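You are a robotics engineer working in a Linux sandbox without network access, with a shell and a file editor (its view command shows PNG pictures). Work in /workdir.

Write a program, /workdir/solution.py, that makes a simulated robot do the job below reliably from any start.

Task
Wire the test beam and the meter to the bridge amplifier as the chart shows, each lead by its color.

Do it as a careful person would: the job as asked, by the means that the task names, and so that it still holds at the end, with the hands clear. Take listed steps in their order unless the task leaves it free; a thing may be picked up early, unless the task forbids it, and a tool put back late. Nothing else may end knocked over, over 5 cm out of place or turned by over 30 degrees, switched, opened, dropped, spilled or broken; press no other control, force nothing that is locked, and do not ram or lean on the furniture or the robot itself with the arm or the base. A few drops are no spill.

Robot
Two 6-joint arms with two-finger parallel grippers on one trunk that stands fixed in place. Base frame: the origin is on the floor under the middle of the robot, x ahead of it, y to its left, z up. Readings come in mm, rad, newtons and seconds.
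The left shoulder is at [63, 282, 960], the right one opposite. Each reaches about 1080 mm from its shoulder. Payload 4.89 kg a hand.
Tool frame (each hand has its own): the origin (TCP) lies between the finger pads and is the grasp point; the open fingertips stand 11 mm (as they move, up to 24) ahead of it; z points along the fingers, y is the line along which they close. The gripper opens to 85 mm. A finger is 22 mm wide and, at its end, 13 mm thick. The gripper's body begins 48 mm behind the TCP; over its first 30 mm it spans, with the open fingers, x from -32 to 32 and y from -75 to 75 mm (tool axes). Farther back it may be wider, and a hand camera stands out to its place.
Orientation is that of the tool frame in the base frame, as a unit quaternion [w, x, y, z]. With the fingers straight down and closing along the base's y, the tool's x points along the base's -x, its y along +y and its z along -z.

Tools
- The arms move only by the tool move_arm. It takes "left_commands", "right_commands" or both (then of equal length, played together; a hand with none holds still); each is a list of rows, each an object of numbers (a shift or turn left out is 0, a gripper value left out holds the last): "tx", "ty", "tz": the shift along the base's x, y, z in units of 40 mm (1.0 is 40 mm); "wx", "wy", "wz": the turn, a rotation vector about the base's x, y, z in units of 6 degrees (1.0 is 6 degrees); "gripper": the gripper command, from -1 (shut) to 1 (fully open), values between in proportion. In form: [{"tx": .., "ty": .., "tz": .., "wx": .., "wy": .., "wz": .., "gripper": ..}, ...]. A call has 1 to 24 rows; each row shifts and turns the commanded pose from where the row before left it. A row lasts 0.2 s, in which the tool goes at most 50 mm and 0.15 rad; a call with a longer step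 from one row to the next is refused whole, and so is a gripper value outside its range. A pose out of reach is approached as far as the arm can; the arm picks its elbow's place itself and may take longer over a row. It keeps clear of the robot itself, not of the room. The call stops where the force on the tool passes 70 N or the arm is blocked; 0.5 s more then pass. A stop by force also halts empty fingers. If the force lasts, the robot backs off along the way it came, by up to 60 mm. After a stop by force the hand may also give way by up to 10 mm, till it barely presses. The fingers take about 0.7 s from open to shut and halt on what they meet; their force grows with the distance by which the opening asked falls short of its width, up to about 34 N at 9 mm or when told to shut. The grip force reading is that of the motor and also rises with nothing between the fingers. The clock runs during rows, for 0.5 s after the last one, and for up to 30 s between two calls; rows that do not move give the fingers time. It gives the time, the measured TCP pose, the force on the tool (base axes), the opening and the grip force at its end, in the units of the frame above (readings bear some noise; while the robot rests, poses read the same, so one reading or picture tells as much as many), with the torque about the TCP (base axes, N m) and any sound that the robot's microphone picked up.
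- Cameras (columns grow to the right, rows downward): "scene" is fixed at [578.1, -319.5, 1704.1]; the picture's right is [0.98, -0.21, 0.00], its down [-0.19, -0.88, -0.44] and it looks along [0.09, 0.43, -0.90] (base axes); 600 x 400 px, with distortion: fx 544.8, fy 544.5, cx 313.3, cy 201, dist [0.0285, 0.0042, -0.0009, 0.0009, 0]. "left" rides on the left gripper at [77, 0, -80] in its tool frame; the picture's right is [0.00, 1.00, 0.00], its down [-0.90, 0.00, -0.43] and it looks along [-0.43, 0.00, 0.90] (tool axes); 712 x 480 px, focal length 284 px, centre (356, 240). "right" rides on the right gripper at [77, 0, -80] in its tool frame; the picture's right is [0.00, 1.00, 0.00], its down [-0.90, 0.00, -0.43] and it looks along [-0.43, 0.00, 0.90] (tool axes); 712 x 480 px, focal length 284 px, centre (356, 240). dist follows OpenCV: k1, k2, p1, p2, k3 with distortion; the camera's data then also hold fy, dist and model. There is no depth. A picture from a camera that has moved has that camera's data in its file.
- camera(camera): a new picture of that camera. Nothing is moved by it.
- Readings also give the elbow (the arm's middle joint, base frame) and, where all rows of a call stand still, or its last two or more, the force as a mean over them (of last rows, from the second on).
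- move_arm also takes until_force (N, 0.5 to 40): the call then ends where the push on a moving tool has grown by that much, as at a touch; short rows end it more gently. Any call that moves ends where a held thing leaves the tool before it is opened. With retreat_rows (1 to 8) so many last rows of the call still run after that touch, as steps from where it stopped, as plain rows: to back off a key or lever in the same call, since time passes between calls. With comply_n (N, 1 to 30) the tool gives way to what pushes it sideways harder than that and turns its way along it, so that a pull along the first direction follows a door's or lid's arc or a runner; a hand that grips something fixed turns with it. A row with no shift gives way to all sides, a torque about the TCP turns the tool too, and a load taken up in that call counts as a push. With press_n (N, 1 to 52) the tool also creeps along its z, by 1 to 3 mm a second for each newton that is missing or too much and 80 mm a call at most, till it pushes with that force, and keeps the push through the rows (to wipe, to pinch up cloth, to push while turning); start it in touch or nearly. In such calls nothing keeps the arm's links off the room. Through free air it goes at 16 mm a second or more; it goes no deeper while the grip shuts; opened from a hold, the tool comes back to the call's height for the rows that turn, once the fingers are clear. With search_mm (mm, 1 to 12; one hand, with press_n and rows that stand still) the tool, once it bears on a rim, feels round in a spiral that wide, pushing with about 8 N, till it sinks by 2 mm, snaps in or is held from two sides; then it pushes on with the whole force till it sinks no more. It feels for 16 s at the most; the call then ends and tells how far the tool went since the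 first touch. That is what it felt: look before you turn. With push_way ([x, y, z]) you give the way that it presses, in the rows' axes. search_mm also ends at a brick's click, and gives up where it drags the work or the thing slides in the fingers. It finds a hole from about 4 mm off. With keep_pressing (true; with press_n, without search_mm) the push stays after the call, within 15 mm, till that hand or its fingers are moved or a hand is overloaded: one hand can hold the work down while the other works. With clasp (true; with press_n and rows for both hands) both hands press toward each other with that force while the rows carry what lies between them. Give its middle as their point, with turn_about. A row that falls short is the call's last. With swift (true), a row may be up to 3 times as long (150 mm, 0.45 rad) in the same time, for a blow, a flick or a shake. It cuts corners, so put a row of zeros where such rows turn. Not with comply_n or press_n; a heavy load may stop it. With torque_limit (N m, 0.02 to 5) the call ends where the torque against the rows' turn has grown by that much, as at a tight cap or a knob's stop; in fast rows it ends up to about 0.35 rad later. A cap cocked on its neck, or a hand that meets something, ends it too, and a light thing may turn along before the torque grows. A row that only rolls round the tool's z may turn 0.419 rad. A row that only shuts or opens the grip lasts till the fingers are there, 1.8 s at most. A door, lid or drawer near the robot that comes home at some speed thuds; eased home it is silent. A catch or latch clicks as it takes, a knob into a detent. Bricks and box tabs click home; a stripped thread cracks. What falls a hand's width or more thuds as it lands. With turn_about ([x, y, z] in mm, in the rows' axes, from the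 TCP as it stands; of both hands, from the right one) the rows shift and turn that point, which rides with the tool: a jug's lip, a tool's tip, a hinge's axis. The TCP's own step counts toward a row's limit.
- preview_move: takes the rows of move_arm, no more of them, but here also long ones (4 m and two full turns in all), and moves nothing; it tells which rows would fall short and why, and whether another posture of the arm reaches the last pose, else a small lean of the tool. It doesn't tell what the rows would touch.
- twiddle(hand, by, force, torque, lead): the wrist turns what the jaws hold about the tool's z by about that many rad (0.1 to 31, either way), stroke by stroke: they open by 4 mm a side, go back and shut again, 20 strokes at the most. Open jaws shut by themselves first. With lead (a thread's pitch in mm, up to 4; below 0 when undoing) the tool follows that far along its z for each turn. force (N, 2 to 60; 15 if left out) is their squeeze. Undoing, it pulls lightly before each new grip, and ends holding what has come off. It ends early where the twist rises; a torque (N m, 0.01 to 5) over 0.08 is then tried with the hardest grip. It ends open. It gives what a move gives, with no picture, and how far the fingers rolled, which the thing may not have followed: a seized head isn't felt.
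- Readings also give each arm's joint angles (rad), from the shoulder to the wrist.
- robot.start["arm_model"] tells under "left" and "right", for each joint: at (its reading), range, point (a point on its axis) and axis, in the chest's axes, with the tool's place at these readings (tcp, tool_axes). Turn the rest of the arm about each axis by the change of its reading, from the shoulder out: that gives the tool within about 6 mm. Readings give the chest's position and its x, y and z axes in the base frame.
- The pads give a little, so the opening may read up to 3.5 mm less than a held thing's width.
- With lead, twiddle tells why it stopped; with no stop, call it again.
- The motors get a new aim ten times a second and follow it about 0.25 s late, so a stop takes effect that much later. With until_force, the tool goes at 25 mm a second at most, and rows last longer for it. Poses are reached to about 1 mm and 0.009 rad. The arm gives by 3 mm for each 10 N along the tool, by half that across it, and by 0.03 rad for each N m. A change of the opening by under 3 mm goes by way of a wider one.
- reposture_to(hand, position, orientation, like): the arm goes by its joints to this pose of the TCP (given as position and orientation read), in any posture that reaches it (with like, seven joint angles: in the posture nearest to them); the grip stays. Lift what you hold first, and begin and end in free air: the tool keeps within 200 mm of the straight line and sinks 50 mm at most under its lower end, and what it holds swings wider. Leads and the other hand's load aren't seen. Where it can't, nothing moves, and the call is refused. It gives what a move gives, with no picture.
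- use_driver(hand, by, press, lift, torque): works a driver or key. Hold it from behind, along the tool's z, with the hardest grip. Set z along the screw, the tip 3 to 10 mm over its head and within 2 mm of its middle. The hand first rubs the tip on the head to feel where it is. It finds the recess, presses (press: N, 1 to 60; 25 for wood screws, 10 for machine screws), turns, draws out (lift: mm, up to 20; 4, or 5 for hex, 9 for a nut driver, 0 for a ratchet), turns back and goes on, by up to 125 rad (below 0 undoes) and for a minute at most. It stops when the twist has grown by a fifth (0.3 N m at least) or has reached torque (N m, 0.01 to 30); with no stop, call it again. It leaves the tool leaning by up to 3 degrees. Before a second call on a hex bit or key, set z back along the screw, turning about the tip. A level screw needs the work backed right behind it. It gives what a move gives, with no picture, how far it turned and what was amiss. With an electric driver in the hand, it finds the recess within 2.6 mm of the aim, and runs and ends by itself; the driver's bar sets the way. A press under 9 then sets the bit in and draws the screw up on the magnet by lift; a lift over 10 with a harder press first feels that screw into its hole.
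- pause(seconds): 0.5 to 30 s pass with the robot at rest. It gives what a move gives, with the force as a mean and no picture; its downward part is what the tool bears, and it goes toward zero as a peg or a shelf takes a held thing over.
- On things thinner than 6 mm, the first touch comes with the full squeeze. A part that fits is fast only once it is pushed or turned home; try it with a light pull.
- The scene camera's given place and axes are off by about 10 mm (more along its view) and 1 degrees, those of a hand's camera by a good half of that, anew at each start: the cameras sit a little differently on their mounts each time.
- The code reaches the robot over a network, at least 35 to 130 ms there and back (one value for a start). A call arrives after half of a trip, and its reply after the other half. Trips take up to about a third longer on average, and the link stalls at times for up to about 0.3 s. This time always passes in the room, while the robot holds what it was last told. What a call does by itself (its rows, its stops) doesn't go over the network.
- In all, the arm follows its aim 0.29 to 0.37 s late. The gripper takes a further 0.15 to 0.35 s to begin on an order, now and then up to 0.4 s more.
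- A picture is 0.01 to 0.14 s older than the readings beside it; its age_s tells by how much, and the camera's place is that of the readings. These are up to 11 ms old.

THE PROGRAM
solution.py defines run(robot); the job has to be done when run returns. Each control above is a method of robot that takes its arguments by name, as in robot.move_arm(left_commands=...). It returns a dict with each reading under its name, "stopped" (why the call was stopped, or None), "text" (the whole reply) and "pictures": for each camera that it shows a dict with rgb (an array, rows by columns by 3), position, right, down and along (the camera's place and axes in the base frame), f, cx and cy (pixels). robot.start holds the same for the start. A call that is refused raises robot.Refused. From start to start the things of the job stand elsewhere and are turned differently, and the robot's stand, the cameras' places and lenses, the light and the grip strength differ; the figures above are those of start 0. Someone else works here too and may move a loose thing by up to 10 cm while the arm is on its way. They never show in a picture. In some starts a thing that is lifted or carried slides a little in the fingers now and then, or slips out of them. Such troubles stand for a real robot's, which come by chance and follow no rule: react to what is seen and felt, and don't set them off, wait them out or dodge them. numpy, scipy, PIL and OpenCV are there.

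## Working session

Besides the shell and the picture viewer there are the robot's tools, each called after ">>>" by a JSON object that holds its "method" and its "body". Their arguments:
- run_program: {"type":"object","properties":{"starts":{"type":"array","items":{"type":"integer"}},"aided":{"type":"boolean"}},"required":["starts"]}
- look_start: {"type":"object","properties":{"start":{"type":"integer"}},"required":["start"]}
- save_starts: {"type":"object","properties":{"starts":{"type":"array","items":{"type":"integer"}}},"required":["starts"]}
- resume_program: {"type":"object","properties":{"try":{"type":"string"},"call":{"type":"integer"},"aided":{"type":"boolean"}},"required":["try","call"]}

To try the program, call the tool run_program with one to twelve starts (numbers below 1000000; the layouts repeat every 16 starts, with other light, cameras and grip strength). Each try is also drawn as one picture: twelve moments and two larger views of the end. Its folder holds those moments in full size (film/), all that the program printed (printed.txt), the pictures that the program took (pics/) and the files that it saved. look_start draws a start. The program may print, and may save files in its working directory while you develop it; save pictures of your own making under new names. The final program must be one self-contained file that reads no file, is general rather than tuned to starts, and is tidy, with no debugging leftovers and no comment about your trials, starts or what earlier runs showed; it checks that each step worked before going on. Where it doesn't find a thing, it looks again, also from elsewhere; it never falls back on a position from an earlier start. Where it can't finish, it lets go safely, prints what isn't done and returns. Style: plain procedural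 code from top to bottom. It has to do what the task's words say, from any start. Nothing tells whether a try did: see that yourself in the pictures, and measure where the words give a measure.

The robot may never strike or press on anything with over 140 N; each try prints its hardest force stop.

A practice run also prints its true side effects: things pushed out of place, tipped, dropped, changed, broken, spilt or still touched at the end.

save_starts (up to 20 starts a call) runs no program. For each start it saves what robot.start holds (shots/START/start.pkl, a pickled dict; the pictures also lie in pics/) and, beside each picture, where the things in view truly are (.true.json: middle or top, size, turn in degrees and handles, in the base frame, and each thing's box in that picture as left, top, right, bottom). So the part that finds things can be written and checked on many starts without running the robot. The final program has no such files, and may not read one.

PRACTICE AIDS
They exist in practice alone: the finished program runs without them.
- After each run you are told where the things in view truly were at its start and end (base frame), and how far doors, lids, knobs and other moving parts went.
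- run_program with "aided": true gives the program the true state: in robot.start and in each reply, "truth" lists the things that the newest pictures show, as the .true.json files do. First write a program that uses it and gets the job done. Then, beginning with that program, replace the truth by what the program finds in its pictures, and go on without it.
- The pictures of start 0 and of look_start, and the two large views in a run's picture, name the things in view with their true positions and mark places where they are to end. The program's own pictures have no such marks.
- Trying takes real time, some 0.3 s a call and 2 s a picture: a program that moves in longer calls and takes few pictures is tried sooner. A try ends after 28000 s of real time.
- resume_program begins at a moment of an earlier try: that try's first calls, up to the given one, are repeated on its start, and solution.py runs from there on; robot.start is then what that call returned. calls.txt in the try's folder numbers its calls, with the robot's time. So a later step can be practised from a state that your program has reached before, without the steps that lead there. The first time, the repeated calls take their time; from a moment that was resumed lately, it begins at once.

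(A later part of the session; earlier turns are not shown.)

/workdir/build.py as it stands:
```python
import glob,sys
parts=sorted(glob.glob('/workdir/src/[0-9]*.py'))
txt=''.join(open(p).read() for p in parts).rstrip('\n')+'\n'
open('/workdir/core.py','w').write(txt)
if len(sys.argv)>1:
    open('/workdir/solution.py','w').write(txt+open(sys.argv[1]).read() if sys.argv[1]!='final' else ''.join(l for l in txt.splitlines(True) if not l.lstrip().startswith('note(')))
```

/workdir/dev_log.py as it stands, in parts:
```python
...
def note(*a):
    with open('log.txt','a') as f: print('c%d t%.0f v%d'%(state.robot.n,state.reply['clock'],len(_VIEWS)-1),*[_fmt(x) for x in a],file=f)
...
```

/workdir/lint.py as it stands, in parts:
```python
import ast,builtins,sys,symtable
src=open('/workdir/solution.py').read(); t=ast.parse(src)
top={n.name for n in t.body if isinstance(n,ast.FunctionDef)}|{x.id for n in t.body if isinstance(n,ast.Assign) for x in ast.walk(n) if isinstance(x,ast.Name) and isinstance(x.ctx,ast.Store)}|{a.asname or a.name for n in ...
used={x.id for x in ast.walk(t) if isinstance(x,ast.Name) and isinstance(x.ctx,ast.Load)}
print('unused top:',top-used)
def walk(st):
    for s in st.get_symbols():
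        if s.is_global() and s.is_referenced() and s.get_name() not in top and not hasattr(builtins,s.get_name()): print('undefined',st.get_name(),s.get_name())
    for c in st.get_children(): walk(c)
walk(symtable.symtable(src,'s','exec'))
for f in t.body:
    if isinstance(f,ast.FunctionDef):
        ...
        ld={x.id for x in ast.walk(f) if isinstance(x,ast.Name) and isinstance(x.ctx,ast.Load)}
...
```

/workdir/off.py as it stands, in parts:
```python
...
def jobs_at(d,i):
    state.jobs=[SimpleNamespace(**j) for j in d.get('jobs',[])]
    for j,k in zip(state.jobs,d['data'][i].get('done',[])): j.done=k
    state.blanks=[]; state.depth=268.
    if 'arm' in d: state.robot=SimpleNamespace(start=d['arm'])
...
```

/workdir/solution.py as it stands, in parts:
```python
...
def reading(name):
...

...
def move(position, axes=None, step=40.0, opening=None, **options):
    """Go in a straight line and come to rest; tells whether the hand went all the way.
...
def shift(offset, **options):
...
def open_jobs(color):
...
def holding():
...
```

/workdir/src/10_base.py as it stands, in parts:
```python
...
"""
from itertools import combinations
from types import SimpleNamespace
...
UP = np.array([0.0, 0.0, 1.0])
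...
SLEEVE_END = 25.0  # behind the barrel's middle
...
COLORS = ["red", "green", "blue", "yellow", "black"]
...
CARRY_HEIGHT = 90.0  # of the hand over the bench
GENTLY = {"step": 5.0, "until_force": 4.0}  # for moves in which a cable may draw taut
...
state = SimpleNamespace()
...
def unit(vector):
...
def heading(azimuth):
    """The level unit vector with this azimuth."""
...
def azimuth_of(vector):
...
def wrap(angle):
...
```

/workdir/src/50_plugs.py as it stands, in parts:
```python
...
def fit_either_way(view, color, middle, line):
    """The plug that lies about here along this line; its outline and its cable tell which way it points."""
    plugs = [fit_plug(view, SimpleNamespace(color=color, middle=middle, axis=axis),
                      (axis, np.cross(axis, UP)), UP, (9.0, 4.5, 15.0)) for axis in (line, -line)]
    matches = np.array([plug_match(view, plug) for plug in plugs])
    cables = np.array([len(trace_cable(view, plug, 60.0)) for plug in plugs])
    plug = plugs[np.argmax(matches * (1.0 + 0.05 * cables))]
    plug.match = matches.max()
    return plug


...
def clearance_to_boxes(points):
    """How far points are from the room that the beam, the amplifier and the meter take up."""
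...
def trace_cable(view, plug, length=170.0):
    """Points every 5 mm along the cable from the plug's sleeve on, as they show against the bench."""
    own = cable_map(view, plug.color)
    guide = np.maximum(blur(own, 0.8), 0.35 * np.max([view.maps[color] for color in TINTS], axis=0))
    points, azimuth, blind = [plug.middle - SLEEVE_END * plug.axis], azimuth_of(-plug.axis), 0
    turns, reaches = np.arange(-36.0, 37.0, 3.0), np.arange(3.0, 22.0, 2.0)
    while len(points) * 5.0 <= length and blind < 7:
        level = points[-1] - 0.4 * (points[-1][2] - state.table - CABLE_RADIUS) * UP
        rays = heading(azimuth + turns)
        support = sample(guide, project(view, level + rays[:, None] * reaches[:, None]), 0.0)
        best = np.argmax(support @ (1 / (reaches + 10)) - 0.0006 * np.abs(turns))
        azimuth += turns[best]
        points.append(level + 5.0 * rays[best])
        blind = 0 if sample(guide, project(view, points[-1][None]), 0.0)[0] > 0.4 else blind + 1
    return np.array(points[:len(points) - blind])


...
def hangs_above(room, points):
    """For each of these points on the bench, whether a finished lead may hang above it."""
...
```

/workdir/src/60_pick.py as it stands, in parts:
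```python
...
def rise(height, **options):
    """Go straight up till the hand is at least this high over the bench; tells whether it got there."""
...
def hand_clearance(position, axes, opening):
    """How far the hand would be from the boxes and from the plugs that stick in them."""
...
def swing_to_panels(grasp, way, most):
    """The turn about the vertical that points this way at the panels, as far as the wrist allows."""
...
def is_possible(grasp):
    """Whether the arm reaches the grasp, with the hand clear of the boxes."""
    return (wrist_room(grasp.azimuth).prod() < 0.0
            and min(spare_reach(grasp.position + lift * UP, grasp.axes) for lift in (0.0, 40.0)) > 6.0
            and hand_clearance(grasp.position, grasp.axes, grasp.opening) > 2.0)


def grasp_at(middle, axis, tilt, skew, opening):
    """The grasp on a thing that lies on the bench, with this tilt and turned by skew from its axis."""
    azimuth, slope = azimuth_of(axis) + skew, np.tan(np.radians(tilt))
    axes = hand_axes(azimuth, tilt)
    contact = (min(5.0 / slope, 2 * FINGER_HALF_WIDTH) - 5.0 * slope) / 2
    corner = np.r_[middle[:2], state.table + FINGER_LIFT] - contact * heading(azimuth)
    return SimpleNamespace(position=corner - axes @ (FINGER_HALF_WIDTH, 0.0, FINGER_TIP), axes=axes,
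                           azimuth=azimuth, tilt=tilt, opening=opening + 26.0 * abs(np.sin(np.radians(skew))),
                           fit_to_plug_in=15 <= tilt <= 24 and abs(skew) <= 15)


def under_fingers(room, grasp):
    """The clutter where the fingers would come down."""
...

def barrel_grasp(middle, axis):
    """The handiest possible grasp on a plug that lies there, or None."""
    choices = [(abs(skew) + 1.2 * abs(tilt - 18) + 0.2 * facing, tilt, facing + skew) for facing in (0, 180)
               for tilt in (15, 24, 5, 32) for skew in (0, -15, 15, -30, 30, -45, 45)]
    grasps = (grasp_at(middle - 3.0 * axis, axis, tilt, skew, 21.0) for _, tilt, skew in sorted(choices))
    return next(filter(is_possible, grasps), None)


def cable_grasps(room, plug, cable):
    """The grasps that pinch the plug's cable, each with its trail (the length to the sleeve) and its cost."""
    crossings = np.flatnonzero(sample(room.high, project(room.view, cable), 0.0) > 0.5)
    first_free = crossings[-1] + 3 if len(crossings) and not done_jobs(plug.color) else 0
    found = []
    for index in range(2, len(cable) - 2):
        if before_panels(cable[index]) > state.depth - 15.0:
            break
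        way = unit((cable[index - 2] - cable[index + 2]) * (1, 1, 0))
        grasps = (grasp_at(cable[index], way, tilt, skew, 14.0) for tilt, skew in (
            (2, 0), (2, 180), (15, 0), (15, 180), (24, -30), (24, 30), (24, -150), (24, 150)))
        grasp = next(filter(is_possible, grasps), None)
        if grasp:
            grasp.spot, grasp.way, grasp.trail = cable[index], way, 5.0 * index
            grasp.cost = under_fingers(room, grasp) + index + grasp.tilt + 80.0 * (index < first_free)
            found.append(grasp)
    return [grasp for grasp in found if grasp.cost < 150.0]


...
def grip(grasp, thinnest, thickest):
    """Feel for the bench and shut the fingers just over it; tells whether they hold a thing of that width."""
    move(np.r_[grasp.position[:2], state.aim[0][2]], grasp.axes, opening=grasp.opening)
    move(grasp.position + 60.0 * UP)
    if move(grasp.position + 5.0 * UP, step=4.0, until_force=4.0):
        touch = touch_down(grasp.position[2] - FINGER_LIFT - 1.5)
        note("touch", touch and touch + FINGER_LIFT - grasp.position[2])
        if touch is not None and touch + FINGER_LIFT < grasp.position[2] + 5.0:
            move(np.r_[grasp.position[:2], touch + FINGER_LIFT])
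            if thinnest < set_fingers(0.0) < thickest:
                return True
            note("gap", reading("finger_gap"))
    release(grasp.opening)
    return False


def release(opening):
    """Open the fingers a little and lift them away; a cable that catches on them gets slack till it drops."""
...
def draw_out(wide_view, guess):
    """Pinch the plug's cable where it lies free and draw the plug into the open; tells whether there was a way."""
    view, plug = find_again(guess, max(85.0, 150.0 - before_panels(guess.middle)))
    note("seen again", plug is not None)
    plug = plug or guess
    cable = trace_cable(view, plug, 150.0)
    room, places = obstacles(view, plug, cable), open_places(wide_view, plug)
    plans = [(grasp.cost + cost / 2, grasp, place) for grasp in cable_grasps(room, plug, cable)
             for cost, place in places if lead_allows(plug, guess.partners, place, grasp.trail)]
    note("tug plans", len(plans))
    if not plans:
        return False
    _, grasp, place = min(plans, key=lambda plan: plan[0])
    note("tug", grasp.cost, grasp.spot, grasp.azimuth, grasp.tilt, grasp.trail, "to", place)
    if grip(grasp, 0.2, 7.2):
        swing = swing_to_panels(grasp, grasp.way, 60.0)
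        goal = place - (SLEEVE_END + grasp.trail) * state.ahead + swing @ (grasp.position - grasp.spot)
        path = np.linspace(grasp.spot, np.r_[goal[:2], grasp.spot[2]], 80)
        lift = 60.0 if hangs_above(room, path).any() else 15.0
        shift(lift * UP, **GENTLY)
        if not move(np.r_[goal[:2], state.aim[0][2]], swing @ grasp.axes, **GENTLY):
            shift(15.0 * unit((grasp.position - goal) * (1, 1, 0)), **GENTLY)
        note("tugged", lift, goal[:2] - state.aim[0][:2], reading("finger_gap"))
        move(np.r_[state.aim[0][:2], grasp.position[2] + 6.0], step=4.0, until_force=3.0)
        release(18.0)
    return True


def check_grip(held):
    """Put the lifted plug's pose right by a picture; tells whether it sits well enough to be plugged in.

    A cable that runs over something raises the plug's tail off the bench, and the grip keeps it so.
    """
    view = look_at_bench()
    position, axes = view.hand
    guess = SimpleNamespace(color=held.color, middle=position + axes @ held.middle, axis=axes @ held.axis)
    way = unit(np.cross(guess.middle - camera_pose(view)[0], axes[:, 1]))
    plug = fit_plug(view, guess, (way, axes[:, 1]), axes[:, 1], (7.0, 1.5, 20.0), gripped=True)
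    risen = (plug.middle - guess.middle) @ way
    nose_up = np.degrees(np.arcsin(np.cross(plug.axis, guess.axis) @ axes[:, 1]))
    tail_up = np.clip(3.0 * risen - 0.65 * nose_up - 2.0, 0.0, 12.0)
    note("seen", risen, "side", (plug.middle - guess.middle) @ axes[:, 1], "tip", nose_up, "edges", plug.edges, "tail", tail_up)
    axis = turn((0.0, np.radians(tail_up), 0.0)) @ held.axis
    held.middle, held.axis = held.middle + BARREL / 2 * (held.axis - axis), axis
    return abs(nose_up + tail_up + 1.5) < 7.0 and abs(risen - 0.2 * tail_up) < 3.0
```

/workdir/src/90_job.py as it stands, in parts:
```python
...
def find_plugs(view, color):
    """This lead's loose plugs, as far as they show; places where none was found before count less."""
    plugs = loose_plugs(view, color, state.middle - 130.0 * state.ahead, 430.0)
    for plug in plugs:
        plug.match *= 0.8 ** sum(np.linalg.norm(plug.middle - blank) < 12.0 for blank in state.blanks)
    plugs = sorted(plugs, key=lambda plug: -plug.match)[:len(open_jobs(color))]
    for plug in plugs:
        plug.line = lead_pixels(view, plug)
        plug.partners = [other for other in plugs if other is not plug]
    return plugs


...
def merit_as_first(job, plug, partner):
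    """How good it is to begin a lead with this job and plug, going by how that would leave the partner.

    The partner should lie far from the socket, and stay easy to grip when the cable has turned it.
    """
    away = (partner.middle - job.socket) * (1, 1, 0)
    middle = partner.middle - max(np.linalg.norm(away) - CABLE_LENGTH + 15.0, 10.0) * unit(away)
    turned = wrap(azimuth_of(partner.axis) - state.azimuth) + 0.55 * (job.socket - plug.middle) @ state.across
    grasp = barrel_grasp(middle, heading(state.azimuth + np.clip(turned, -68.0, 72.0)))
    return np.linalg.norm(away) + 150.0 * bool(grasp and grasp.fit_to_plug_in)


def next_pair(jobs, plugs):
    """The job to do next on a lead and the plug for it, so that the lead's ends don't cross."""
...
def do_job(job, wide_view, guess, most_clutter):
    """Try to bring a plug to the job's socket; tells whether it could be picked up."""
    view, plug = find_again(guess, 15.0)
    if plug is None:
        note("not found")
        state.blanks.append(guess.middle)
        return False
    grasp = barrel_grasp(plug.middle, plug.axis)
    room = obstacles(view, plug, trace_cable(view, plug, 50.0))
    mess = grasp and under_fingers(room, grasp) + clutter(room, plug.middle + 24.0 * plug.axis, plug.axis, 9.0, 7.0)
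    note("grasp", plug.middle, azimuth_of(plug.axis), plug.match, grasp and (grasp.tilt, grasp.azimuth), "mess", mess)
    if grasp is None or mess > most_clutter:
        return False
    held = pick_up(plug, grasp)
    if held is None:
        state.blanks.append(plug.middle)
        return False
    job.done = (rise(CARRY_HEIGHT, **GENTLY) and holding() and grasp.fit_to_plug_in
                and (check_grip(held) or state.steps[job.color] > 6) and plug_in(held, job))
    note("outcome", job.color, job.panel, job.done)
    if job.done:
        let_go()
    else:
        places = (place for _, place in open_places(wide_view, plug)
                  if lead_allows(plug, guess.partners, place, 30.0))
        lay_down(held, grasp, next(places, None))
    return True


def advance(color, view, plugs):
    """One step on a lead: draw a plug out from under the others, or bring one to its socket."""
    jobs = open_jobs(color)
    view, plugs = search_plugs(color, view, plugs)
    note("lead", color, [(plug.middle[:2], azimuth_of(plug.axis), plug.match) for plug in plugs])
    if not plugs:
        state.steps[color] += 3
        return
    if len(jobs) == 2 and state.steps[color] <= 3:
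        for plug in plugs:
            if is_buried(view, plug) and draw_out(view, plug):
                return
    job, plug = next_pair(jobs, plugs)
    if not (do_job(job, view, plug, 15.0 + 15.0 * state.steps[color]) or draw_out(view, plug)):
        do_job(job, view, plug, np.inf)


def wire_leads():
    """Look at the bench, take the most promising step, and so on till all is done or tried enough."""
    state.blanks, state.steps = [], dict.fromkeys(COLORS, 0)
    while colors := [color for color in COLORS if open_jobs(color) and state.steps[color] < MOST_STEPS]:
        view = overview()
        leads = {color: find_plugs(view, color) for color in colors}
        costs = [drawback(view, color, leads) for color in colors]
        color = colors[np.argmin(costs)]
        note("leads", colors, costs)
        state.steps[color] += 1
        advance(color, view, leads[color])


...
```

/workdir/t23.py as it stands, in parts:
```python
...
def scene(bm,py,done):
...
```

```bash
cd /workdir && cp -r src src_020 && python3 - <<'E'
def sub(path,old,new):
    s=open(path).read(); assert s.count(old)==1,(path,old,s.count(old)); open(path,'w').write(s.replace(old,new))
sub('src/10_base.py','from itertools import combinations','from itertools import combinations, islice, product')
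sub('src/50_plugs.py','''    cables = np.array([len(trace_cable(view, plug, 60.0)) for plug in plugs])
    plug = plugs[np.argmax(matches * (1.0 + 0.05 * cables))]''','''    cables = np.array([len(trace_cable(view, plug, 100.0)) for plug in plugs])
    plug = plugs[np.argmax(matches * (1.0 + 0.04 * cables))]''')
sub('src/50_plugs.py','''    while len(points) * 5.0 <= length and blind < 7:''','''    while len(points) * 5.0 <= length and blind < 7 and clearance_to_boxes(points[-1]) > 6.0:''')
sub('src/60_pick.py','''    """Whether the arm reaches the grasp, with the hand clear of the boxes."""''','''    """Whether the arm reaches the grasp, with the hand clear of the boxes but for the present leeway."""''')
sub('src/60_pick.py','''grasp.opening) > 2.0)''','''grasp.opening) > 2.0 - state.leeway)''')
sub('src/60_pick.py','''def barrel_grasp(middle, axis):
    """The handiest possible grasp on a plug that lies there, or None."""
    choices = [(abs(skew) + 1.2 * abs(tilt - 18) + 0.2 * facing, tilt, facing + skew) for facing in (0, 180)
               for tilt in (15, 24, 5, 32) for skew in (0, -15, 15, -30, 30, -45, 45)]
    grasps = (grasp_at(middle - 3.0 * axis, axis, tilt, skew, 21.0) for _, tilt, skew in sorted(choices))
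    return next(filter(is_possible, grasps), None)
''','''def failures_at(place):
    """How often a look or a grip at this place has come to nothing."""
    return sum(np.linalg.norm(place[:2] - blank[:2]) < 12.0 for blank in state.blanks)


def barrel_grasp(middle, axis):
    """The handiest possible grasp on a plug that lies there, after as many as have failed there; or None."""
    choices = sorted((abs(skew) + 1.2 * abs(tilt - 18) + 0.2 * facing + 2.0 * abs(along + 3), along, tilt, facing + skew)
                     for facing, along, tilt, skew in product((0, 180), (-3, -12, 8), (15, 24, 5, 32, 42),
                                                              (0, -15, 15, -30, 30, -45, 45)))
    grasps = (grasp_at(middle + along * axis, axis, tilt, skew, 21.0) for _, along, tilt, skew in choices)
    return next(islice(filter(is_possible, grasps), failures_at(middle), None), None)


def suits_plugging_in(grasp, middle, axis):
    """Whether this grasp on a plug leaves the hand behind it and clear of the panel."""
    return (15 <= grasp.tilt <= 24 and abs(wrap(grasp.azimuth - azimuth_of(axis))) < 20.0
            and (grasp.spot - middle) @ axis < 0.0)
''')
sub('src/60_pick.py','''azimuth=azimuth, tilt=tilt, opening=opening + 26.0 * abs(np.sin(np.radians(skew))),
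                           fit_to_plug_in=15 <= tilt <= 24 and abs(skew) <= 15)''','''spot=middle, azimuth=azimuth, tilt=tilt,
                           opening=opening + 26.0 * abs(np.sin(np.radians(skew))))''')
sub('src/60_pick.py','''            grasp.spot, grasp.way, grasp.trail = cable[index], way, 5.0 * index
            grasp.cost = under_fingers(room, grasp) + index + grasp.tilt + 80.0 * (index < first_free)
            found.append(grasp)
    return [grasp for grasp in found if grasp.cost < 150.0]''','''            grasp.way, grasp.trail = way, 5.0 * index
            grasp.cost = (under_fingers(room, grasp) + index + grasp.tilt + 80.0 * (index < first_free)
                          + 60.0 * failures_at(grasp.spot))
            found.append(grasp)
    return [grasp for grasp in found if grasp.cost < 150.0 + 30.0 * state.leeway]''')
sub('src/60_pick.py','''            note("gap", reading("finger_gap"))
    release(grasp.opening)
''','''            note("gap", reading("finger_gap"))
    note("grip failed", reading("position") - grasp.position, reading("wrist_force"))
    state.blanks.append(grasp.spot)
    release(grasp.opening)
''')
s=open('src/60_pick.py').read()
i=s.index('    if grip(grasp, 0.2, 7.2):'); j=s.index('def check_grip(')
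s=s[:i]+'''    if not grip(grasp, 0.2, 7.2):
        return False
    swing = swing_to_panels(grasp, grasp.way, 60.0)
    goal = place - (SLEEVE_END + grasp.trail) * state.ahead + swing @ (grasp.position - grasp.spot)
    path = np.linspace(grasp.spot, np.r_[goal[:2], grasp.spot[2]], 80)
    lift = 60.0 if hangs_above(room, path).any() else 15.0
    shift(lift * UP, **GENTLY)
    if not move(np.r_[goal[:2], state.aim[0][2]], swing @ grasp.axes, **GENTLY):
        shift(15.0 * unit((grasp.position - goal) * (1, 1, 0)), **GENTLY)
    note("tugged", lift, goal[:2] - state.aim[0][:2], reading("finger_gap"))
    move(np.r_[state.aim[0][:2], grasp.position[2] + 6.0], step=4.0, until_force=3.0)
    release(18.0)
    return True


'''+s[j:]
s=s.replace("draw the plug into the open; tells whether there was a way.","draw the plug into the open; tells whether it got hold.")
open('src/60_pick.py','w').write(s)

sub('src/90_job.py','''0.8 ** sum(np.linalg.norm(plug.middle - blank) < 12.0 for blank in state.blanks)''','''0.8 ** failures_at(plug.middle)''')
sub('src/90_job.py','''    grasp = barrel_grasp(middle, heading(state.azimuth + np.clip(turned, -68.0, 72.0)))
    return np.linalg.norm(away) + 150.0 * bool(grasp and grasp.fit_to_plug_in)''','''    axis = heading(state.azimuth + np.clip(turned, -68.0, 72.0))
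    grasp = barrel_grasp(middle, axis)
    return np.linalg.norm(away) + 150.0 * bool(grasp and suits_plugging_in(grasp, middle, axis))''')
sub('src/90_job.py','''    if held is None:
        state.blanks.append(plug.middle)
        return False
    job.done = (rise(CARRY_HEIGHT, **GENTLY) and holding() and grasp.fit_to_plug_in
''','''    if held is None:
        return False
    job.done = (rise(CARRY_HEIGHT, **GENTLY) and holding() and suits_plugging_in(grasp, plug.middle, plug.axis)
''')
sub('src/90_job.py','''    """One step on a lead: draw a plug out from under the others, or bring one to its socket."""''','''    """Draw one of the lead's plugs out from under the others, or bring one to its socket; tells if one moved."""''')
sub('src/90_job.py','''        state.steps[color] += 3
        return
''','''        state.steps[color] += 3
        return False
''')
sub('src/90_job.py','''                return
    job, plug = next_pair(jobs, plugs)
    if not (do_job(job, view, plug, 15.0 + 15.0 * state.steps[color]) or draw_out(view, plug)):
        do_job(job, view, plug, np.inf)
''','''                return True
    job, plug = next_pair(jobs, plugs)
    return (do_job(job, view, plug, 15.0 + 15.0 * state.steps[color]) or draw_out(view, plug)
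            or do_job(job, view, plug, np.inf))
''')
sub('src/90_job.py','''    """Look at the bench, take the most promising step, and so on till all is done or tried enough."""
    state.blanks, state.steps = [], dict.fromkeys(COLORS, 0)''','''    """Look at the bench, take the most promising step, and so on till all is done or tried enough.

    Each step that moves nothing adds leeway, so that the hand then feels its way into tighter places.
    """
    state.blanks, state.steps, state.leeway = [], dict.fromkeys(COLORS, 0), 0.0''')
sub('src/90_job.py','''        advance(color, view, leads[color])''','''        state.leeway = 0.0 if advance(color, view, leads[color]) else min(state.leeway + 2.0, 8.0)''')
E
sed -i 's/    state.blanks=\[\]; state.depth=268./    state.blanks=[]; state.depth=268.; state.leeway=0./' off.py; python3 build.py final; python3 lint.py; grep -n "fit_to_plug_in" src/*; awk 'length>120{print FILENAME": "FNR}' solution.py
```

```text
unused top: {'run'}
solution.py: 851
```

```bash
cd /workdir && python3 - <<'E'
def sub(path,old,new):
    s=open(path).read(); assert s.count(old)==1,(path,old,s.count(old)); open(path,'w').write(s.replace(old,new))
sub('src/60_pick.py','''    choices = sorted((abs(skew) + 1.2 * abs(tilt - 18) + 0.2 * facing + 2.0 * abs(along + 3), along, tilt, facing + skew)
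                     for facing, along, tilt, skew in product((0, 180), (-3, -12, 8), (15, 24, 5, 32, 42),
                                                              (0, -15, 15, -30, 30, -45, 45)))
''','''    ways = product((0, 180), (-3, -12, 8) if state.leeway else (-3,), (15, 24, 5, 32), range(-45, 46, 15))
    choices = sorted((abs(skew) + 1.2 * abs(tilt - 18) + 0.2 * facing + abs(along + 3), along, tilt, facing + skew)
                     for facing, along, tilt, skew in ways)
''')
sub('src/60_pick.py','blank[:2]) < 12.0 for','blank[:2]) < 14.0 for')
E
python3 build.py final; python3 lint.py; awk 'length>120{print FILENAME": "FNR}' solution.py; cat > t24.py <<'E'
from t23 import *
import time
state.blanks=[]
for name,bm,py,op,x,y,az in (('92',535,-45,[('black','beam')],473.5,-97.6,141.5),('61',535,-45,[('black','beam')],486,-113,133),('48a',535,105,[('black','amplifier')],652,66,63),('48b',535,105,[('blue','amplifier')],801,64,50)):
    scene(bm,py,op); m=np.array([x,y,746.3]); ax=heading(az)
    for state.leeway in (0.,2.,4.,6.,8.):
        t=time.time(); g=barrel_grasp(m,ax)
        print(name,state.leeway,g and (round((g.spot-m)@ax),g.tilt,round(g.azimuth-az),round(hand_clearance(g.position,g.axes,g.opening),1),suits_plugging_in(g,m,ax)),'%.2fs'%(time.time()-t))
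scene(535,-45,[('black','beam'),('black','amplifier')]); state.leeway=0.
for az2 in (56.7,-123.9):
    P=[SimpleNamespace(middle=np.array([412.5,-69.2,746.3]),axis=heading(58.8)),SimpleNamespace(middle=np.array([472.2,-108.5,746.3]),axis=heading(az2))]
    j,p=next_pair(open_jobs('black'),P); print(az2,j.panel,p.middle,[barrel_grasp(q.middle,q.axis) is not None for q in P])
E
python3 t24.py
```

```text
unused top: {'run'}
92 0.0 None 0.21s
92 2.0 (8, 24, -30, np.float64(0.1), np.False_) 0.21s
92 4.0 (-3, 15, -15, np.float64(-0.6), np.True_) 0.04s
92 6.0 (-3, 15, 0, np.float64(-3.3), np.True_) 0.01s
92 8.0 (-3, 15, 0, np.float64(-3.3), np.True_) 0.01s
61 0.0 None 0.18s
61 2.0 (-12, 15, 0, np.float64(0.7), np.True_) 0.02s
61 4.0 (-3, 15, 0, np.float64(-1.4), np.True_) 0.01s
61 6.0 (-3, 15, 0, np.float64(-1.4), np.True_) 0.01s
61 8.0 (-3, 15, 0, np.float64(-1.4), np.True_) 0.01s
48a 0.0 None 0.12s
48a 2.0 (-3, 24, 0, np.float64(0.7), np.True_) 0.01s
48a 4.0 (-3, 15, 0, np.float64(-1.6), np.True_) 0.01s
48a 6.0 (-3, 15, 0, np.float64(-1.6), np.True_) 0.01s
48a 8.0 (-3, 15, 0, np.float64(-1.6), np.True_) 0.01s
48b 0.0 None 0.11s
48b 2.0 None 0.34s
48b 4.0 (-3, 15, 15, np.float64(-1.9), np.True_) 0.04s
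48b 6.0 (-3, 24, 0, np.float64(-2.7), np.True_) 0.01s
48b 8.0 (-3, 24, 0, np.float64(-2.7), np.True_) 0.01s
56.7 amplifier [ 472.2 -108.5  746.3] [True, True]
-123.9 amplifier [ 472.2 -108.5  746.3] [True, True]
```

```bash
cd /workdir && ls && ls src && wc -l src/* solution.py && cat build.py && ls runs | tail -20
```

```text
__pycache__
build.py
core.py
dev_collect.py
dev_fault.py
dev_fault2.py
dev_fault3.py
dev_log.py
dev_resume.py
dev_x.py
devlib.py
fault2.py
fault3.py
lint.py
m1.py
mont.py
off.py
pics
runs
shots
sm.py
solution.py
src
src_012b
src_013
src_014
src_020
start0
t1.py
t10.py
t11.py
t12.py
t13.py
t14.py
t15.py
t16.py
t17.py
t18.py
t19.py
t2.py
t20.py
t21.py
t22.py
t23.py
t24.py
t3.py
t4.py
t5.py
t6.py
t7.py
t8.py
t9.py
v
vm.py
vo.py
vw.py
x1.py
10_base.py
20_motion.py
30_camera.py
40_sockets.py
45_survey.py
47_chart.py
50_plugs.py
60_pick.py
70_insert.py
90_job.py
    79 src/10_base.py
    95 src/20_motion.py
    52 src/30_camera.py
    97 src/40_sockets.py
    40 src/45_survey.py
   117 src/47_chart.py
   291 src/50_plugs.py
   259 src/60_pick.py
   109 src/70_insert.py
   197 src/90_job.py
  1314 solution.py
  2650 total
import glob,sys
parts=sorted(glob.glob('/workdir/src/[0-9]*.py'))
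txt=''.join(open(p).read() for p in parts).rstrip('\n')+'\n'
open('/workdir/core.py','w').write(txt)
if len(sys.argv)>1:
    open('/workdir/solution.py','w').write(txt+open(sys.argv[1]).read() if sys.argv[1]!='final' else ''.join(l for l in txt.splitlines(True) if not l.lstrip().startswith('note(')))
018_start56
018_start61
019_start46
019_start49
019_start52
019_start55
019_start58
019_start61
020_start83
020_start84
020_start85
020_start86
020_start87
020_start88
020_start89
020_start90
020_start91
020_start92
020_start93
020_start94
```

```bash
cd /workdir && cat src/10_base* src/20_motion* src/30_camera*
```

```text
"""Wire the test beam and the meter to the bridge amplifier as the chart shows.

The right hand does the work and all the looking. It finds the sockets and calibrates its
camera on them, reads the chart, and then picks each plug off the table and pushes it home.
Lengths are in mm, forces in N; angles are in degrees unless they are rotation vectors.
"""
from itertools import combinations, islice, product
from types import SimpleNamespace

import cv2
import numpy as np
from scipy.optimize import least_squares, linear_sum_assignment
from scipy.spatial.transform import Rotation

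UP = np.array([0.0, 0.0, 1.0])

# The equipment.
BENCH_HEIGHT = 740.0  # a first guess only: the real height is measured
DISC_HEIGHT, HOLE_HEIGHT = 44.0, 45.1  # of a socket's dark disc and of its hole, over the bench
CABLE_LENGTH, CABLE_RADIUS = 300.0, 2.0
CLEAR_OF_LEADS = 190.0  # a plug this far from the panels lies beyond the leads that hang from them
SLEEVE_END = 25.0  # behind the barrel's middle
SOCKET_PITCH = 36.0
SOCKET_COUNT = {"beam": 4, "amplifier": 5}
BOX_HEIGHT = 110.0
PIN, BARREL, RADIUS = 16.0, 32.0, 6.5
COLORS = ["red", "green", "blue", "yellow", "black"]
TINTS = {"red": (0.8, -0.36, -0.44), "green": (-0.2, 0.38, -0.18),  # against the bench's color
         "blue": (-0.35, -0.1, 0.45), "yellow": (0.45, 0.14, -0.59)}

# The hand, in its tool frame.
FINGER_TIP, FINGER_HALF_WIDTH, FINGER_THICKNESS = 24.3, 11.0, 13.0
FINGER_LIFT = 1.2  # the fingertips shut this high over the bench
FINGER_ROW = 285  # the hand shows in its own camera's pictures below this row
CAMERA_PLACE = np.array([77.0, 0.0, -80.0])
CLEAR_SIGHT = np.array([-0.34, 0.0, 0.94])  # a line of sight that passes the fingers

CARRY_HEIGHT = 90.0  # of the hand over the bench
GENTLY = {"step": 5.0, "until_force": 4.0}  # for moves in which a cable may draw taut
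ROUNDS, MOST_STEPS = 3, 12  # rounds of wiring and checking, and steps on one lead in a round

state = SimpleNamespace()


# ---------------------------------------------------------------- geometry

def unit(vector):
    return vector / np.linalg.norm(vector)


def heading(azimuth):
    """The level unit vector with this azimuth."""
    angle = np.radians(azimuth)
    return np.array([np.cos(angle), np.sin(angle), 0.0 * angle]).T


def azimuth_of(vector):
    return np.degrees(np.arctan2(vector[1], vector[0]))


def wrap(angle):
    return (angle + 180.0) % 360.0 - 180.0


def turn(vector):
    return Rotation.from_rotvec(vector).as_matrix()


def turn_between(start, end):
    return Rotation.from_matrix(end @ start.T).as_rotvec()


def hand_axes(azimuth, tilt, roll=0.0):
    """Fingers down and tilted toward the azimuth, camera behind them; rolled about the azimuth."""
    ahead, angle = heading(azimuth), np.radians(tilt)
    z = np.sin(angle) * ahead - np.cos(angle) * UP
    x = -np.cos(angle) * ahead - np.sin(angle) * UP
    return turn(ahead * np.radians(roll)) @ np.column_stack([x, np.cross(z, x), z])


# ---------------------------------------------------------------- motion

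def reading(name):
    return state.reply["right_" + name]


def measured_pose(hand="right"):
    w, x, y, z = state.reply[hand + "_orientation"]
    return (np.array(state.reply[hand + "_position"], float),
            Rotation.from_quat([x, y, z, w]).as_matrix())


def shoulder_place():
    return np.add(state.robot.start["chest position"], state.robot.start["arm_model"]["right"]["point"][0])


def spare_reach(position, axes):
    """How much farther the right arm's upper arm and forearm could stretch at this pose."""
    joints = np.array(state.robot.start["arm_model"]["right"]["point"], float)
    pitch_axis = np.array(state.robot.start["arm_model"]["right"]["axis"][1], float)
    tcp = np.array(state.robot.start["arm_model"]["right"]["tcp"], float)
    links = [joints[3] - joints[1], joints[4] - joints[3]]
    length = sum(np.linalg.norm(np.cross(link, pitch_axis)) for link in links)
    side_step = (joints[5] - joints[0]) @ pitch_axis
    wrist_link = np.linalg.norm(np.cross(joints[6] - joints[5], unit(tcp - joints[6])))
    tool_length = abs((tcp - joints[5]) @ unit(tcp - joints[6]))
    wrist = position - axes[:, 2] * tool_length - shoulder_place()
    swing = azimuth_of(wrist) - np.degrees(np.arcsin(side_step / np.hypot(*wrist[:2])))
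    across = heading(swing + 90.0)
    elbow_end = wrist - across * side_step - unit(np.cross(axes[:, 2], across)) * wrist_link
    return length - np.linalg.norm(elbow_end)


def make_rows(offset, spin, step, opening=None):
    count = max(1, int(np.ceil(max(np.linalg.norm(offset) / step, np.linalg.norm(spin) / 0.13))))
    values = np.r_[offset / 40.0, np.degrees(spin) / 6.0] / count
    row = dict(zip(("tx", "ty", "tz", "wx", "wy", "wz"), map(float, values)))
    if opening is not None:
        row["gripper"] = opening / 42.5 - 1.0
    return [row] * count


def play(rows, **options):
    """Play rows with the right hand; tells whether they all ran."""
    state.heard = ""
    for first in range(0, len(rows), 24):
        state.reply = state.robot.move_arm(right_commands=rows[first:first + 24], **options)
        state.heard += "".join(line for line in state.reply["text"].splitlines() if line.startswith("heard"))
        if state.reply["stopped"]:
            return False
    return True


def move(position, axes=None, step=40.0, opening=None, **options):
    """Go in a straight line and come to rest; tells whether the hand went all the way.

    The arm scatters by a millimetre about its commanded pose, so that pose is tracked as the
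    mean of the readings since the last stop, and moves are reckoned from it.
    """
    start, start_axes = state.aim
    axes = start_axes if axes is None else axes
    rows = make_rows(position - start, turn_between(start_axes, axes), step, opening)
    arrived = play(rows + [{}], **options)
    place, place_axes = measured_pose()
    loaded = np.linalg.norm(reading("wrist_force")) > 3.0
    if not arrived or (not loaded and np.linalg.norm(place - position) > 3.0):
        state.aim, state.aim_count = (place, place_axes), 1
    elif loaded:
        state.aim = (position, axes)
    else:
        state.aim_count += 1
        share = 1.0 / min(state.aim_count, 8)
        state.aim = (position + share * (place - position),
                     turn(share * turn_between(axes, place_axes)) @ axes)
    return arrived


def shift(offset, **options):
    return move(state.aim[0] + offset, **options)


def set_fingers(opening):
    play([{"gripper": opening / 42.5 - 1.0}])
    return reading("finger_gap")


def park_left_hand():
    """Lift the left hand and draw it back to its own side, clear of the work and the chart."""
    for goal in (None, np.array([430.0, 430.0, 1180.0])):
        place = measured_pose("left")[0]
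        goal = np.array([place[0], place[1], 1180.0]) if goal is None else goal
        rows = make_rows(goal - place, np.zeros(3), 45.0)
        state.reply = state.robot.move_arm(left_commands=rows)


# ---------------------------------------------------------------- pictures

def make_view(picture, hand, gap):
    given_axes = np.column_stack([picture["right"], picture["down"], picture["along"]])
    return SimpleNamespace(rgb=picture["rgb"].astype(np.float32), hand=hand, gap=gap,
                           given_place=np.array(picture["position"], float),
                           given_axes=Rotation.from_matrix(given_axes).as_matrix(),
                           focal=picture["f"], centre=np.array([picture["cx"], picture["cy"]]))


def look():
    play([{}])
    picture = state.robot.camera(camera="right")["pictures"]["right"]
    return make_view(picture, measured_pose(), reading("finger_gap"))


def camera_pose(view, mount=None):
    """The camera's true place and axes: the given ones, put right by the calibrated mount."""
    mount = state.mount if mount is None else mount
    return view.given_place + view.given_axes @ mount[:3], view.given_axes @ turn(mount[3:])


def project(view, points, mount=None):
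    place, axes = camera_pose(view, mount)
    local = (points - place) @ axes
    return local[..., :2] / np.maximum(local[..., 2:], 1.0) * view.focal + view.centre


def sample(image, pixels, outside=np.nan):
    """The image's values at an array of pixels that has one or two dimensions."""
    grid = np.asarray(pixels, np.float32).reshape(-1, pixels.shape[-2], 2)
    values = cv2.remap(image, grid, None, cv2.INTER_LINEAR, borderMode=cv2.BORDER_CONSTANT,
                       borderValue=(outside,) * 4)
    return values.reshape(pixels.shape[:-1] + image.shape[2:])


def plane_points(origin, across, down, columns, rows):
    """A grid of points in a plane, to draw a true-to-scale picture of it."""
    return origin + rows[:, None, None] * down + columns[None, :, None] * across


def blur(image, sigma):
    return cv2.GaussianBlur(image.astype(np.float32), (0, 0), sigma)


def peaks(score, size, least):
    """Rows and columns of the local maxima, the highest first."""
    rows, columns = np.nonzero((score >= cv2.dilate(score, np.ones((size, size)))) & (score > least))
    order = np.argsort(-score[rows, columns])
    return rows[order], columns[order]
```

```bash
cd /workdir && cat src/40_sockets* src/45_survey* src/47_chart*
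```

```text
# ---------------------------------------------------------------- sockets

def socket_places(panel):
    """A panel's sockets, from left to right as one faces it."""
    steps = (np.arange(panel.count) - (panel.count - 1) / 2) * SOCKET_PITCH
    return panel.middle + steps[:, None] * heading(panel.azimuth - 90.0)


def spot_panels(view):
    """Rough panels: even rows of dark discs, four on blue and five on a pale ground."""
    place, axes = camera_pose(view)
    ahead = heading(azimuth_of(axes[:, 2]))
    across, height = np.cross(ahead, UP), BENCH_HEIGHT + DISC_HEIGHT
    grid = plane_points(np.r_[place[:2], height], across, ahead,
                        np.arange(-480, 480, 1.5), np.arange(150, 750, 2.0))
    light = np.log(blur(view.rgb.max(2), 0.5) + 5)
    spokes = [np.cos(a) * across + np.sin(a) * UP for a in np.radians(np.arange(0, 360, 30))]
    inner = np.array([sample(light, project(view, grid + 5.0 * spoke)) for spoke in spokes])
    outer = np.array([sample(light, project(view, grid + 10.5 * spoke)) for spoke in spokes])
    score = np.nan_to_num(outer.mean(0) - inner.mean(0) - 1.5 * outer.std(0) - inner.std(0), nan=-1)
    rows, columns = (index[:80] for index in peaks(score, 9, 0.03))
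    spots, scores = grid[rows, columns], score[rows, columns]
    ground = np.log(sample(view.rgb + 5, project(view, spots - 14.0 * UP), 5.0))
    is_blue = ground[:, 2] - ground[:, 0] > 0.45
    panels = {}
    for name, count in SOCKET_COUNT.items():
        own = is_blue == (name == "beam")
        points, weights, best = spots[own], scores[own], 0.0
        for first in points:
            for last in points:
                scale = SOCKET_PITCH * (count - 1) / max(np.linalg.norm(last - first), 1.0)
                if not 0.8 < scale < 1.25 or unit(last - first) @ across < 0.7:
                    continue
                misses = np.linalg.norm(np.linspace(first, last, count)[:, None] - points, axis=2)
                total = weights[misses.argmin(1)].sum()
                if misses.min(1).max() < 4.5 and total > best:
                    best = total
                    panels[name] = SimpleNamespace(
                        count=count, middle=place + ((first + last) / 2 - place) * scale,
                        azimuth=azimuth_of(last - first) + 90.0)
    return panels


def find_socket(view, guess, azimuth, leeway):
    """The pixel of the socket within this leeway of the guess, or None."""
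    step, across = 0.25, heading(azimuth - 90.0)
    ticks = np.arange(-10.0, 10.1, step)
    radius = np.hypot(*np.meshgrid(ticks, ticks))
    model = blur((radius > 7.5) + 0.7 * ((radius > 2.3) & (radius < 3.1)), 0.7 / step)
    ticks = np.arange(-10.0 - leeway, 10.1 + leeway, step)
    patch = sample(view.rgb.max(2), project(view, plane_points(guess, across, UP, ticks, ticks)))
    if np.isnan(patch).any():
        return None
    match = cv2.matchTemplate(patch, model, cv2.TM_CCOEFF_NORMED)
    _, quality, _, (column, row) = cv2.minMaxLoc(match)
    if quality < 0.8 or not (0 < row < len(match) - 1 and 0 < column < len(match) - 1):
        return None
    offset = []
    for index, (low, top, high) in ((column, match[row, column - 1:column + 2]),
                                    (row, match[row - 1:row + 2, column])):
        offset.append((index + 0.5 * (low - high) / (low - 2 * top + high)) * step - leeway)
    return project(view, guess + offset[0] * across + offset[1] * UP)


def sight_sockets(view, leeway):
    """(view, panel name, index, pixel) of each socket that shows plainly."""
    sightings, place = [], camera_pose(view)[0]
    for name, panel in state.panels.items():
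        for index, socket in enumerate(socket_places(panel)):
            if unit(socket - place) @ heading(panel.azimuth) > 0.5:
                pixel = find_socket(view, socket, panel.azimuth, leeway)
                if pixel is not None:
                    sightings.append((view, name, index, pixel))
    return sightings


def calibrate(sightings):
    """Fit the camera's mount and both panels to the sightings; gives each sighting's miss."""
    def unpack(values):
        return {name: SimpleNamespace(count=SOCKET_COUNT[name], middle=own[:3], azimuth=own[3])
                for name, own in zip(SOCKET_COUNT, values[6:].reshape(2, 4))}

    def misses(values):
        sockets = {name: socket_places(panel) for name, panel in unpack(values).items()}
        errors = [project(view, sockets[name][index], values[:6]) - pixel
                  for view, name, index, pixel in sightings]
        return np.r_[np.ravel(errors), values[:3] / 20.0, values[3:6] / 0.04,
                     (values - first)[6:] / 200.0]

    first = np.concatenate([state.mount] + [np.r_[state.panels[name].middle, state.panels[name].azimuth]
                                            for name in SOCKET_COUNT])
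    fit = least_squares(misses, first, loss="soft_l1", f_scale=0.3, x_scale="jac")
    state.mount, state.panels = fit.x[:6], unpack(fit.x)
    state.table = np.mean([panel.middle[2] for panel in state.panels.values()]) - DISC_HEIGHT
    return np.linalg.norm(fit.fun[:2 * len(sightings)].reshape(-1, 2), axis=1)


def aim_camera(target, azimuth, tilt, distance, roll=0.0):
    """The hand's pose that shows the target at this distance, clear of the fingers."""
    axes = hand_axes(azimuth, tilt, roll)
    return target - axes @ (CAMERA_PLACE + distance * CLEAR_SIGHT), axes


def measure_panels():
    """Calibrate the camera and the rough panels on their sockets from several sides; tells whether that fits."""
    beam, amplifier = state.panels["beam"], state.panels["amplifier"]
    between = (socket_places(beam)[-1] + socket_places(amplifier)[0]) / 2
    views, sightings = [], []
    for target, slew, tilt, distance, roll in (
            (between, 0, 45, 260, 0), (amplifier.middle, -35, 40, 190, 0),
            (amplifier.middle, 0, 55, 170, 25), (amplifier.middle, 30, 35, 190, 0),
            (beam.middle, 35, 40, 190, 0), (beam.middle, 0, 55, 170, -25),
            (beam.middle, -30, 35, 190, 0), (between - 60 * heading(beam.azimuth), 0, 15, 190, 0)):
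        move(*aim_camera(target, beam.azimuth + slew, tilt, distance, roll))
        views.append(look())
        sightings += sight_sockets(views[-1], 10.0)
        if not sightings:
            return False
        calibrate(sightings)
    sightings = [each for view in views for each in sight_sockets(view, 3.0)]
    counts = [sum(name == panel for _, name, _, _ in sightings) for panel in state.panels]
    return min(counts) >= 8 and np.median(calibrate(sightings)) < 0.6


def survey():
    """Look for both panels from one place after another, and measure them; tells whether that worked."""
    state.mount, state.panels = np.zeros(6), {}
    for place in ((620, -210, 1010), (620, -130, 960), (500, -260, 960), (740, -260, 960),
                  (620, -340, 1010), (620, -40, 1060)):
        move(np.array(place, float), hand_axes(90, 30), opening=85.0)
        state.panels.update(spot_panels(look()))
        if len(state.panels) == len(SOCKET_COUNT):
            if measure_panels():
                return True
            state.mount, state.panels = np.zeros(6), {}
    return False


# ---------------------------------------------------------------- the chart

def find_bars(rgb, thickness):
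    """The left and right end of each long line under this thickness that lies about level in the picture."""
    dark = -np.log(blur(rgb.min(2), 0.6) + 5)
    ridge = cv2.morphologyEx(dark, cv2.MORPH_TOPHAT, np.ones((thickness, 1), np.uint8))
    crest = (ridge > 0.25) & (ridge > 0.6 * cv2.dilate(ridge, np.ones((5, 1), np.uint8)))
    lines = cv2.morphologyEx(np.uint8(crest), cv2.MORPH_OPEN, np.ones((1, 15), np.uint8))
    _, labels, boxes, _ = cv2.connectedComponentsWithStats(lines)
    bars = []
    for label, (left, _, width, _, area) in enumerate(boxes):
        if 60 < width < 300 and area < 9 * width:
            rows, columns = np.nonzero(labels == label)
            line = np.poly1d(np.polyfit(columns, rows, 1))
            bars.append([(column, line(column)) for column in (left - 0.5, left + width - 0.5)])
    return bars


def find_chart(rgb):
    """The homography from (share of a bar's length, row number) to pixels, or None."""
    bars = np.array(sorted(find_bars(rgb, 9) + find_bars(rgb, 13), key=lambda bar: bar[0][1] + bar[1][1]))
    count = len(COLORS)
    table = np.float32([(end, row) for row in range(count) for end in (0, 1)])
    best, least = None, 2.5
    for top, bottom in combinations(bars, 2):
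        length = np.linalg.norm(top[1] - top[0])
        if 0.4 * length < np.linalg.norm(bottom.mean(0) - top.mean(0)) < 1.2 * length:
            chosen = [np.linalg.norm(bars - guess, axis=2).sum(1).argmin()
                      for guess in np.linspace(top, bottom, count)]
            ends = np.float32(bars[chosen].reshape(-1, 2))
            mapping = cv2.findHomography(table, ends)[0] if len(set(chosen)) == count else None
            if mapping is not None:
                miss = np.linalg.norm(cv2.perspectiveTransform(table[None], mapping)[0] - ends, axis=1).mean()
                if miss < least:
                    best, least = mapping, miss
    return best


def chart_patch(rgb, mapping, alongs, rows):
    return sample(rgb, cv2.perspectiveTransform(np.float32(np.dstack(np.meshgrid(alongs, rows))), mapping), 0.0)


def lettering(patch):
    """The word on a label, light on dark or dark on light, cut out and brought to one size; and its width."""
    gray = patch[..., :2].mean(2)
    low, ground, high = np.percentile(gray[8:-8, 8:-8], (2, 50, 98))
    ink = (gray - ground) / (max(high - ground, low - ground, key=abs) + 1e-6)
    ink = np.clip(ink - np.percentile(ink, 20, axis=1, keepdims=True).clip(0.0), 0.0, 1.0)
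    _, labels = cv2.connectedComponents(np.uint8(ink > 0.45))
    cut_off = np.r_[0, labels[:, 0], labels[:, -1]]
    rows, columns = np.nonzero(np.isin(labels, np.setdiff1d(labels[15:-12], cut_off)))
    if len(rows) == 0:
        return np.zeros(24 * 48), 1.0
    word = ink[rows.min():rows.max() + 1, columns.min():columns.max() + 1]
    scaled = blur(cv2.resize(word, (48, 24), interpolation=cv2.INTER_AREA), 1.0).ravel()
    return unit(scaled - scaled.mean() + 1e-6), word.shape[1] / word.shape[0]


def socket_labels(view, panel):
    """The words over a panel's sockets."""
    grids = [plane_points(socket, heading(panel.azimuth - 90.0), UP, np.arange(-19.0, 19.0, 0.25),
                          np.arange(25.5, 10.0, -0.25)) for socket in socket_places(panel)]
    return [lettering(sample(view.rgb, project(view, grid), 0.0)) for grid in grids]


def pair_up(scores, least):
    """Each row's column, if every pair scores at least that and is the best of its column; else None."""
    rows, columns = linear_sum_assignment(-scores)
    note("pairs", scores[rows, columns], (scores[rows, columns] - np.sort(scores, axis=0)[-2][columns]))
    if scores[rows, columns].min() < least or np.any(scores.argmax(0)[columns] != rows):
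        return None
    return dict(zip(rows.tolist(), columns.tolist()))


def decode_chart(view, labels):
    """For each color, the sockets at its bar's ends as (panel name, index); None if that isn't plain."""
    rgb = np.ascontiguousarray(view.rgb[::-1, ::-1])
    mapping = find_chart(rgb)
    if mapping is None:
        return None
    rows, middle = range(len(COLORS)), np.linspace(0.2, 0.8, 30)
    ratios = np.array([np.median(chart_patch(rgb, mapping, middle, [row])[0], axis=0)
                       / np.median(chart_patch(rgb, mapping, middle, [row + 0.25])[0] + 1, axis=0) for row in rows])
    tints = ratios / (ratios.mean(1, keepdims=True) + 0.05)
    tints -= tints.mean(1, keepdims=True)
    typical = np.array([TINTS.get(color, (0.0, 0.0, 0.0)) for color in COLORS])
    colors = pair_up(-np.linalg.norm(tints[:, None] - typical, axis=2), -0.9)
    if colors is None:
        return None
    wiring = {COLORS[colors[row]]: [] for row in rows}
    for name, alongs in (("beam", np.linspace(-0.48, 0.0, 150)), ("amplifier", np.linspace(1.0, 1.52, 162))):
        words = [lettering(chart_patch(rgb, mapping, alongs, row + np.linspace(-0.52, 0.26, 50))) for row in rows]
        sockets = pair_up(np.array([[word @ label - 0.3 * abs(np.log(width / label_width))
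                                     for label, label_width in labels[name]] for word, width in words]), 0.5)
        if sockets is None:
            return None
        for row, index in sockets.items():
            wiring[COLORS[colors[row]]].append((name, index))
    return wiring


def read_chart():
    """Match the words on the chart with those on the panels, from as many places as it takes."""
    for sideways, height, distance in ((50.0, 200.0, 160.0), (0.0, 170.0, 140.0), (110.0, 220.0, 190.0),
                                       (-70.0, 200.0, 170.0), (170.0, 190.0, 150.0), (50.0, 260.0, 180.0)):
        labels = {}
        for name, panel in state.panels.items():
            move(*aim_camera(panel.middle + 35.0 * UP, panel.azimuth, 55.0, distance))
            labels[name] = socket_labels(look(), panel)
        move(state.middle + sideways * state.across - 50.0 * state.ahead + height * UP,
             hand_axes(state.azimuth, 55.0))
        wiring = decode_chart(look(), labels)
        if wiring:
            return wiring
    return None
```

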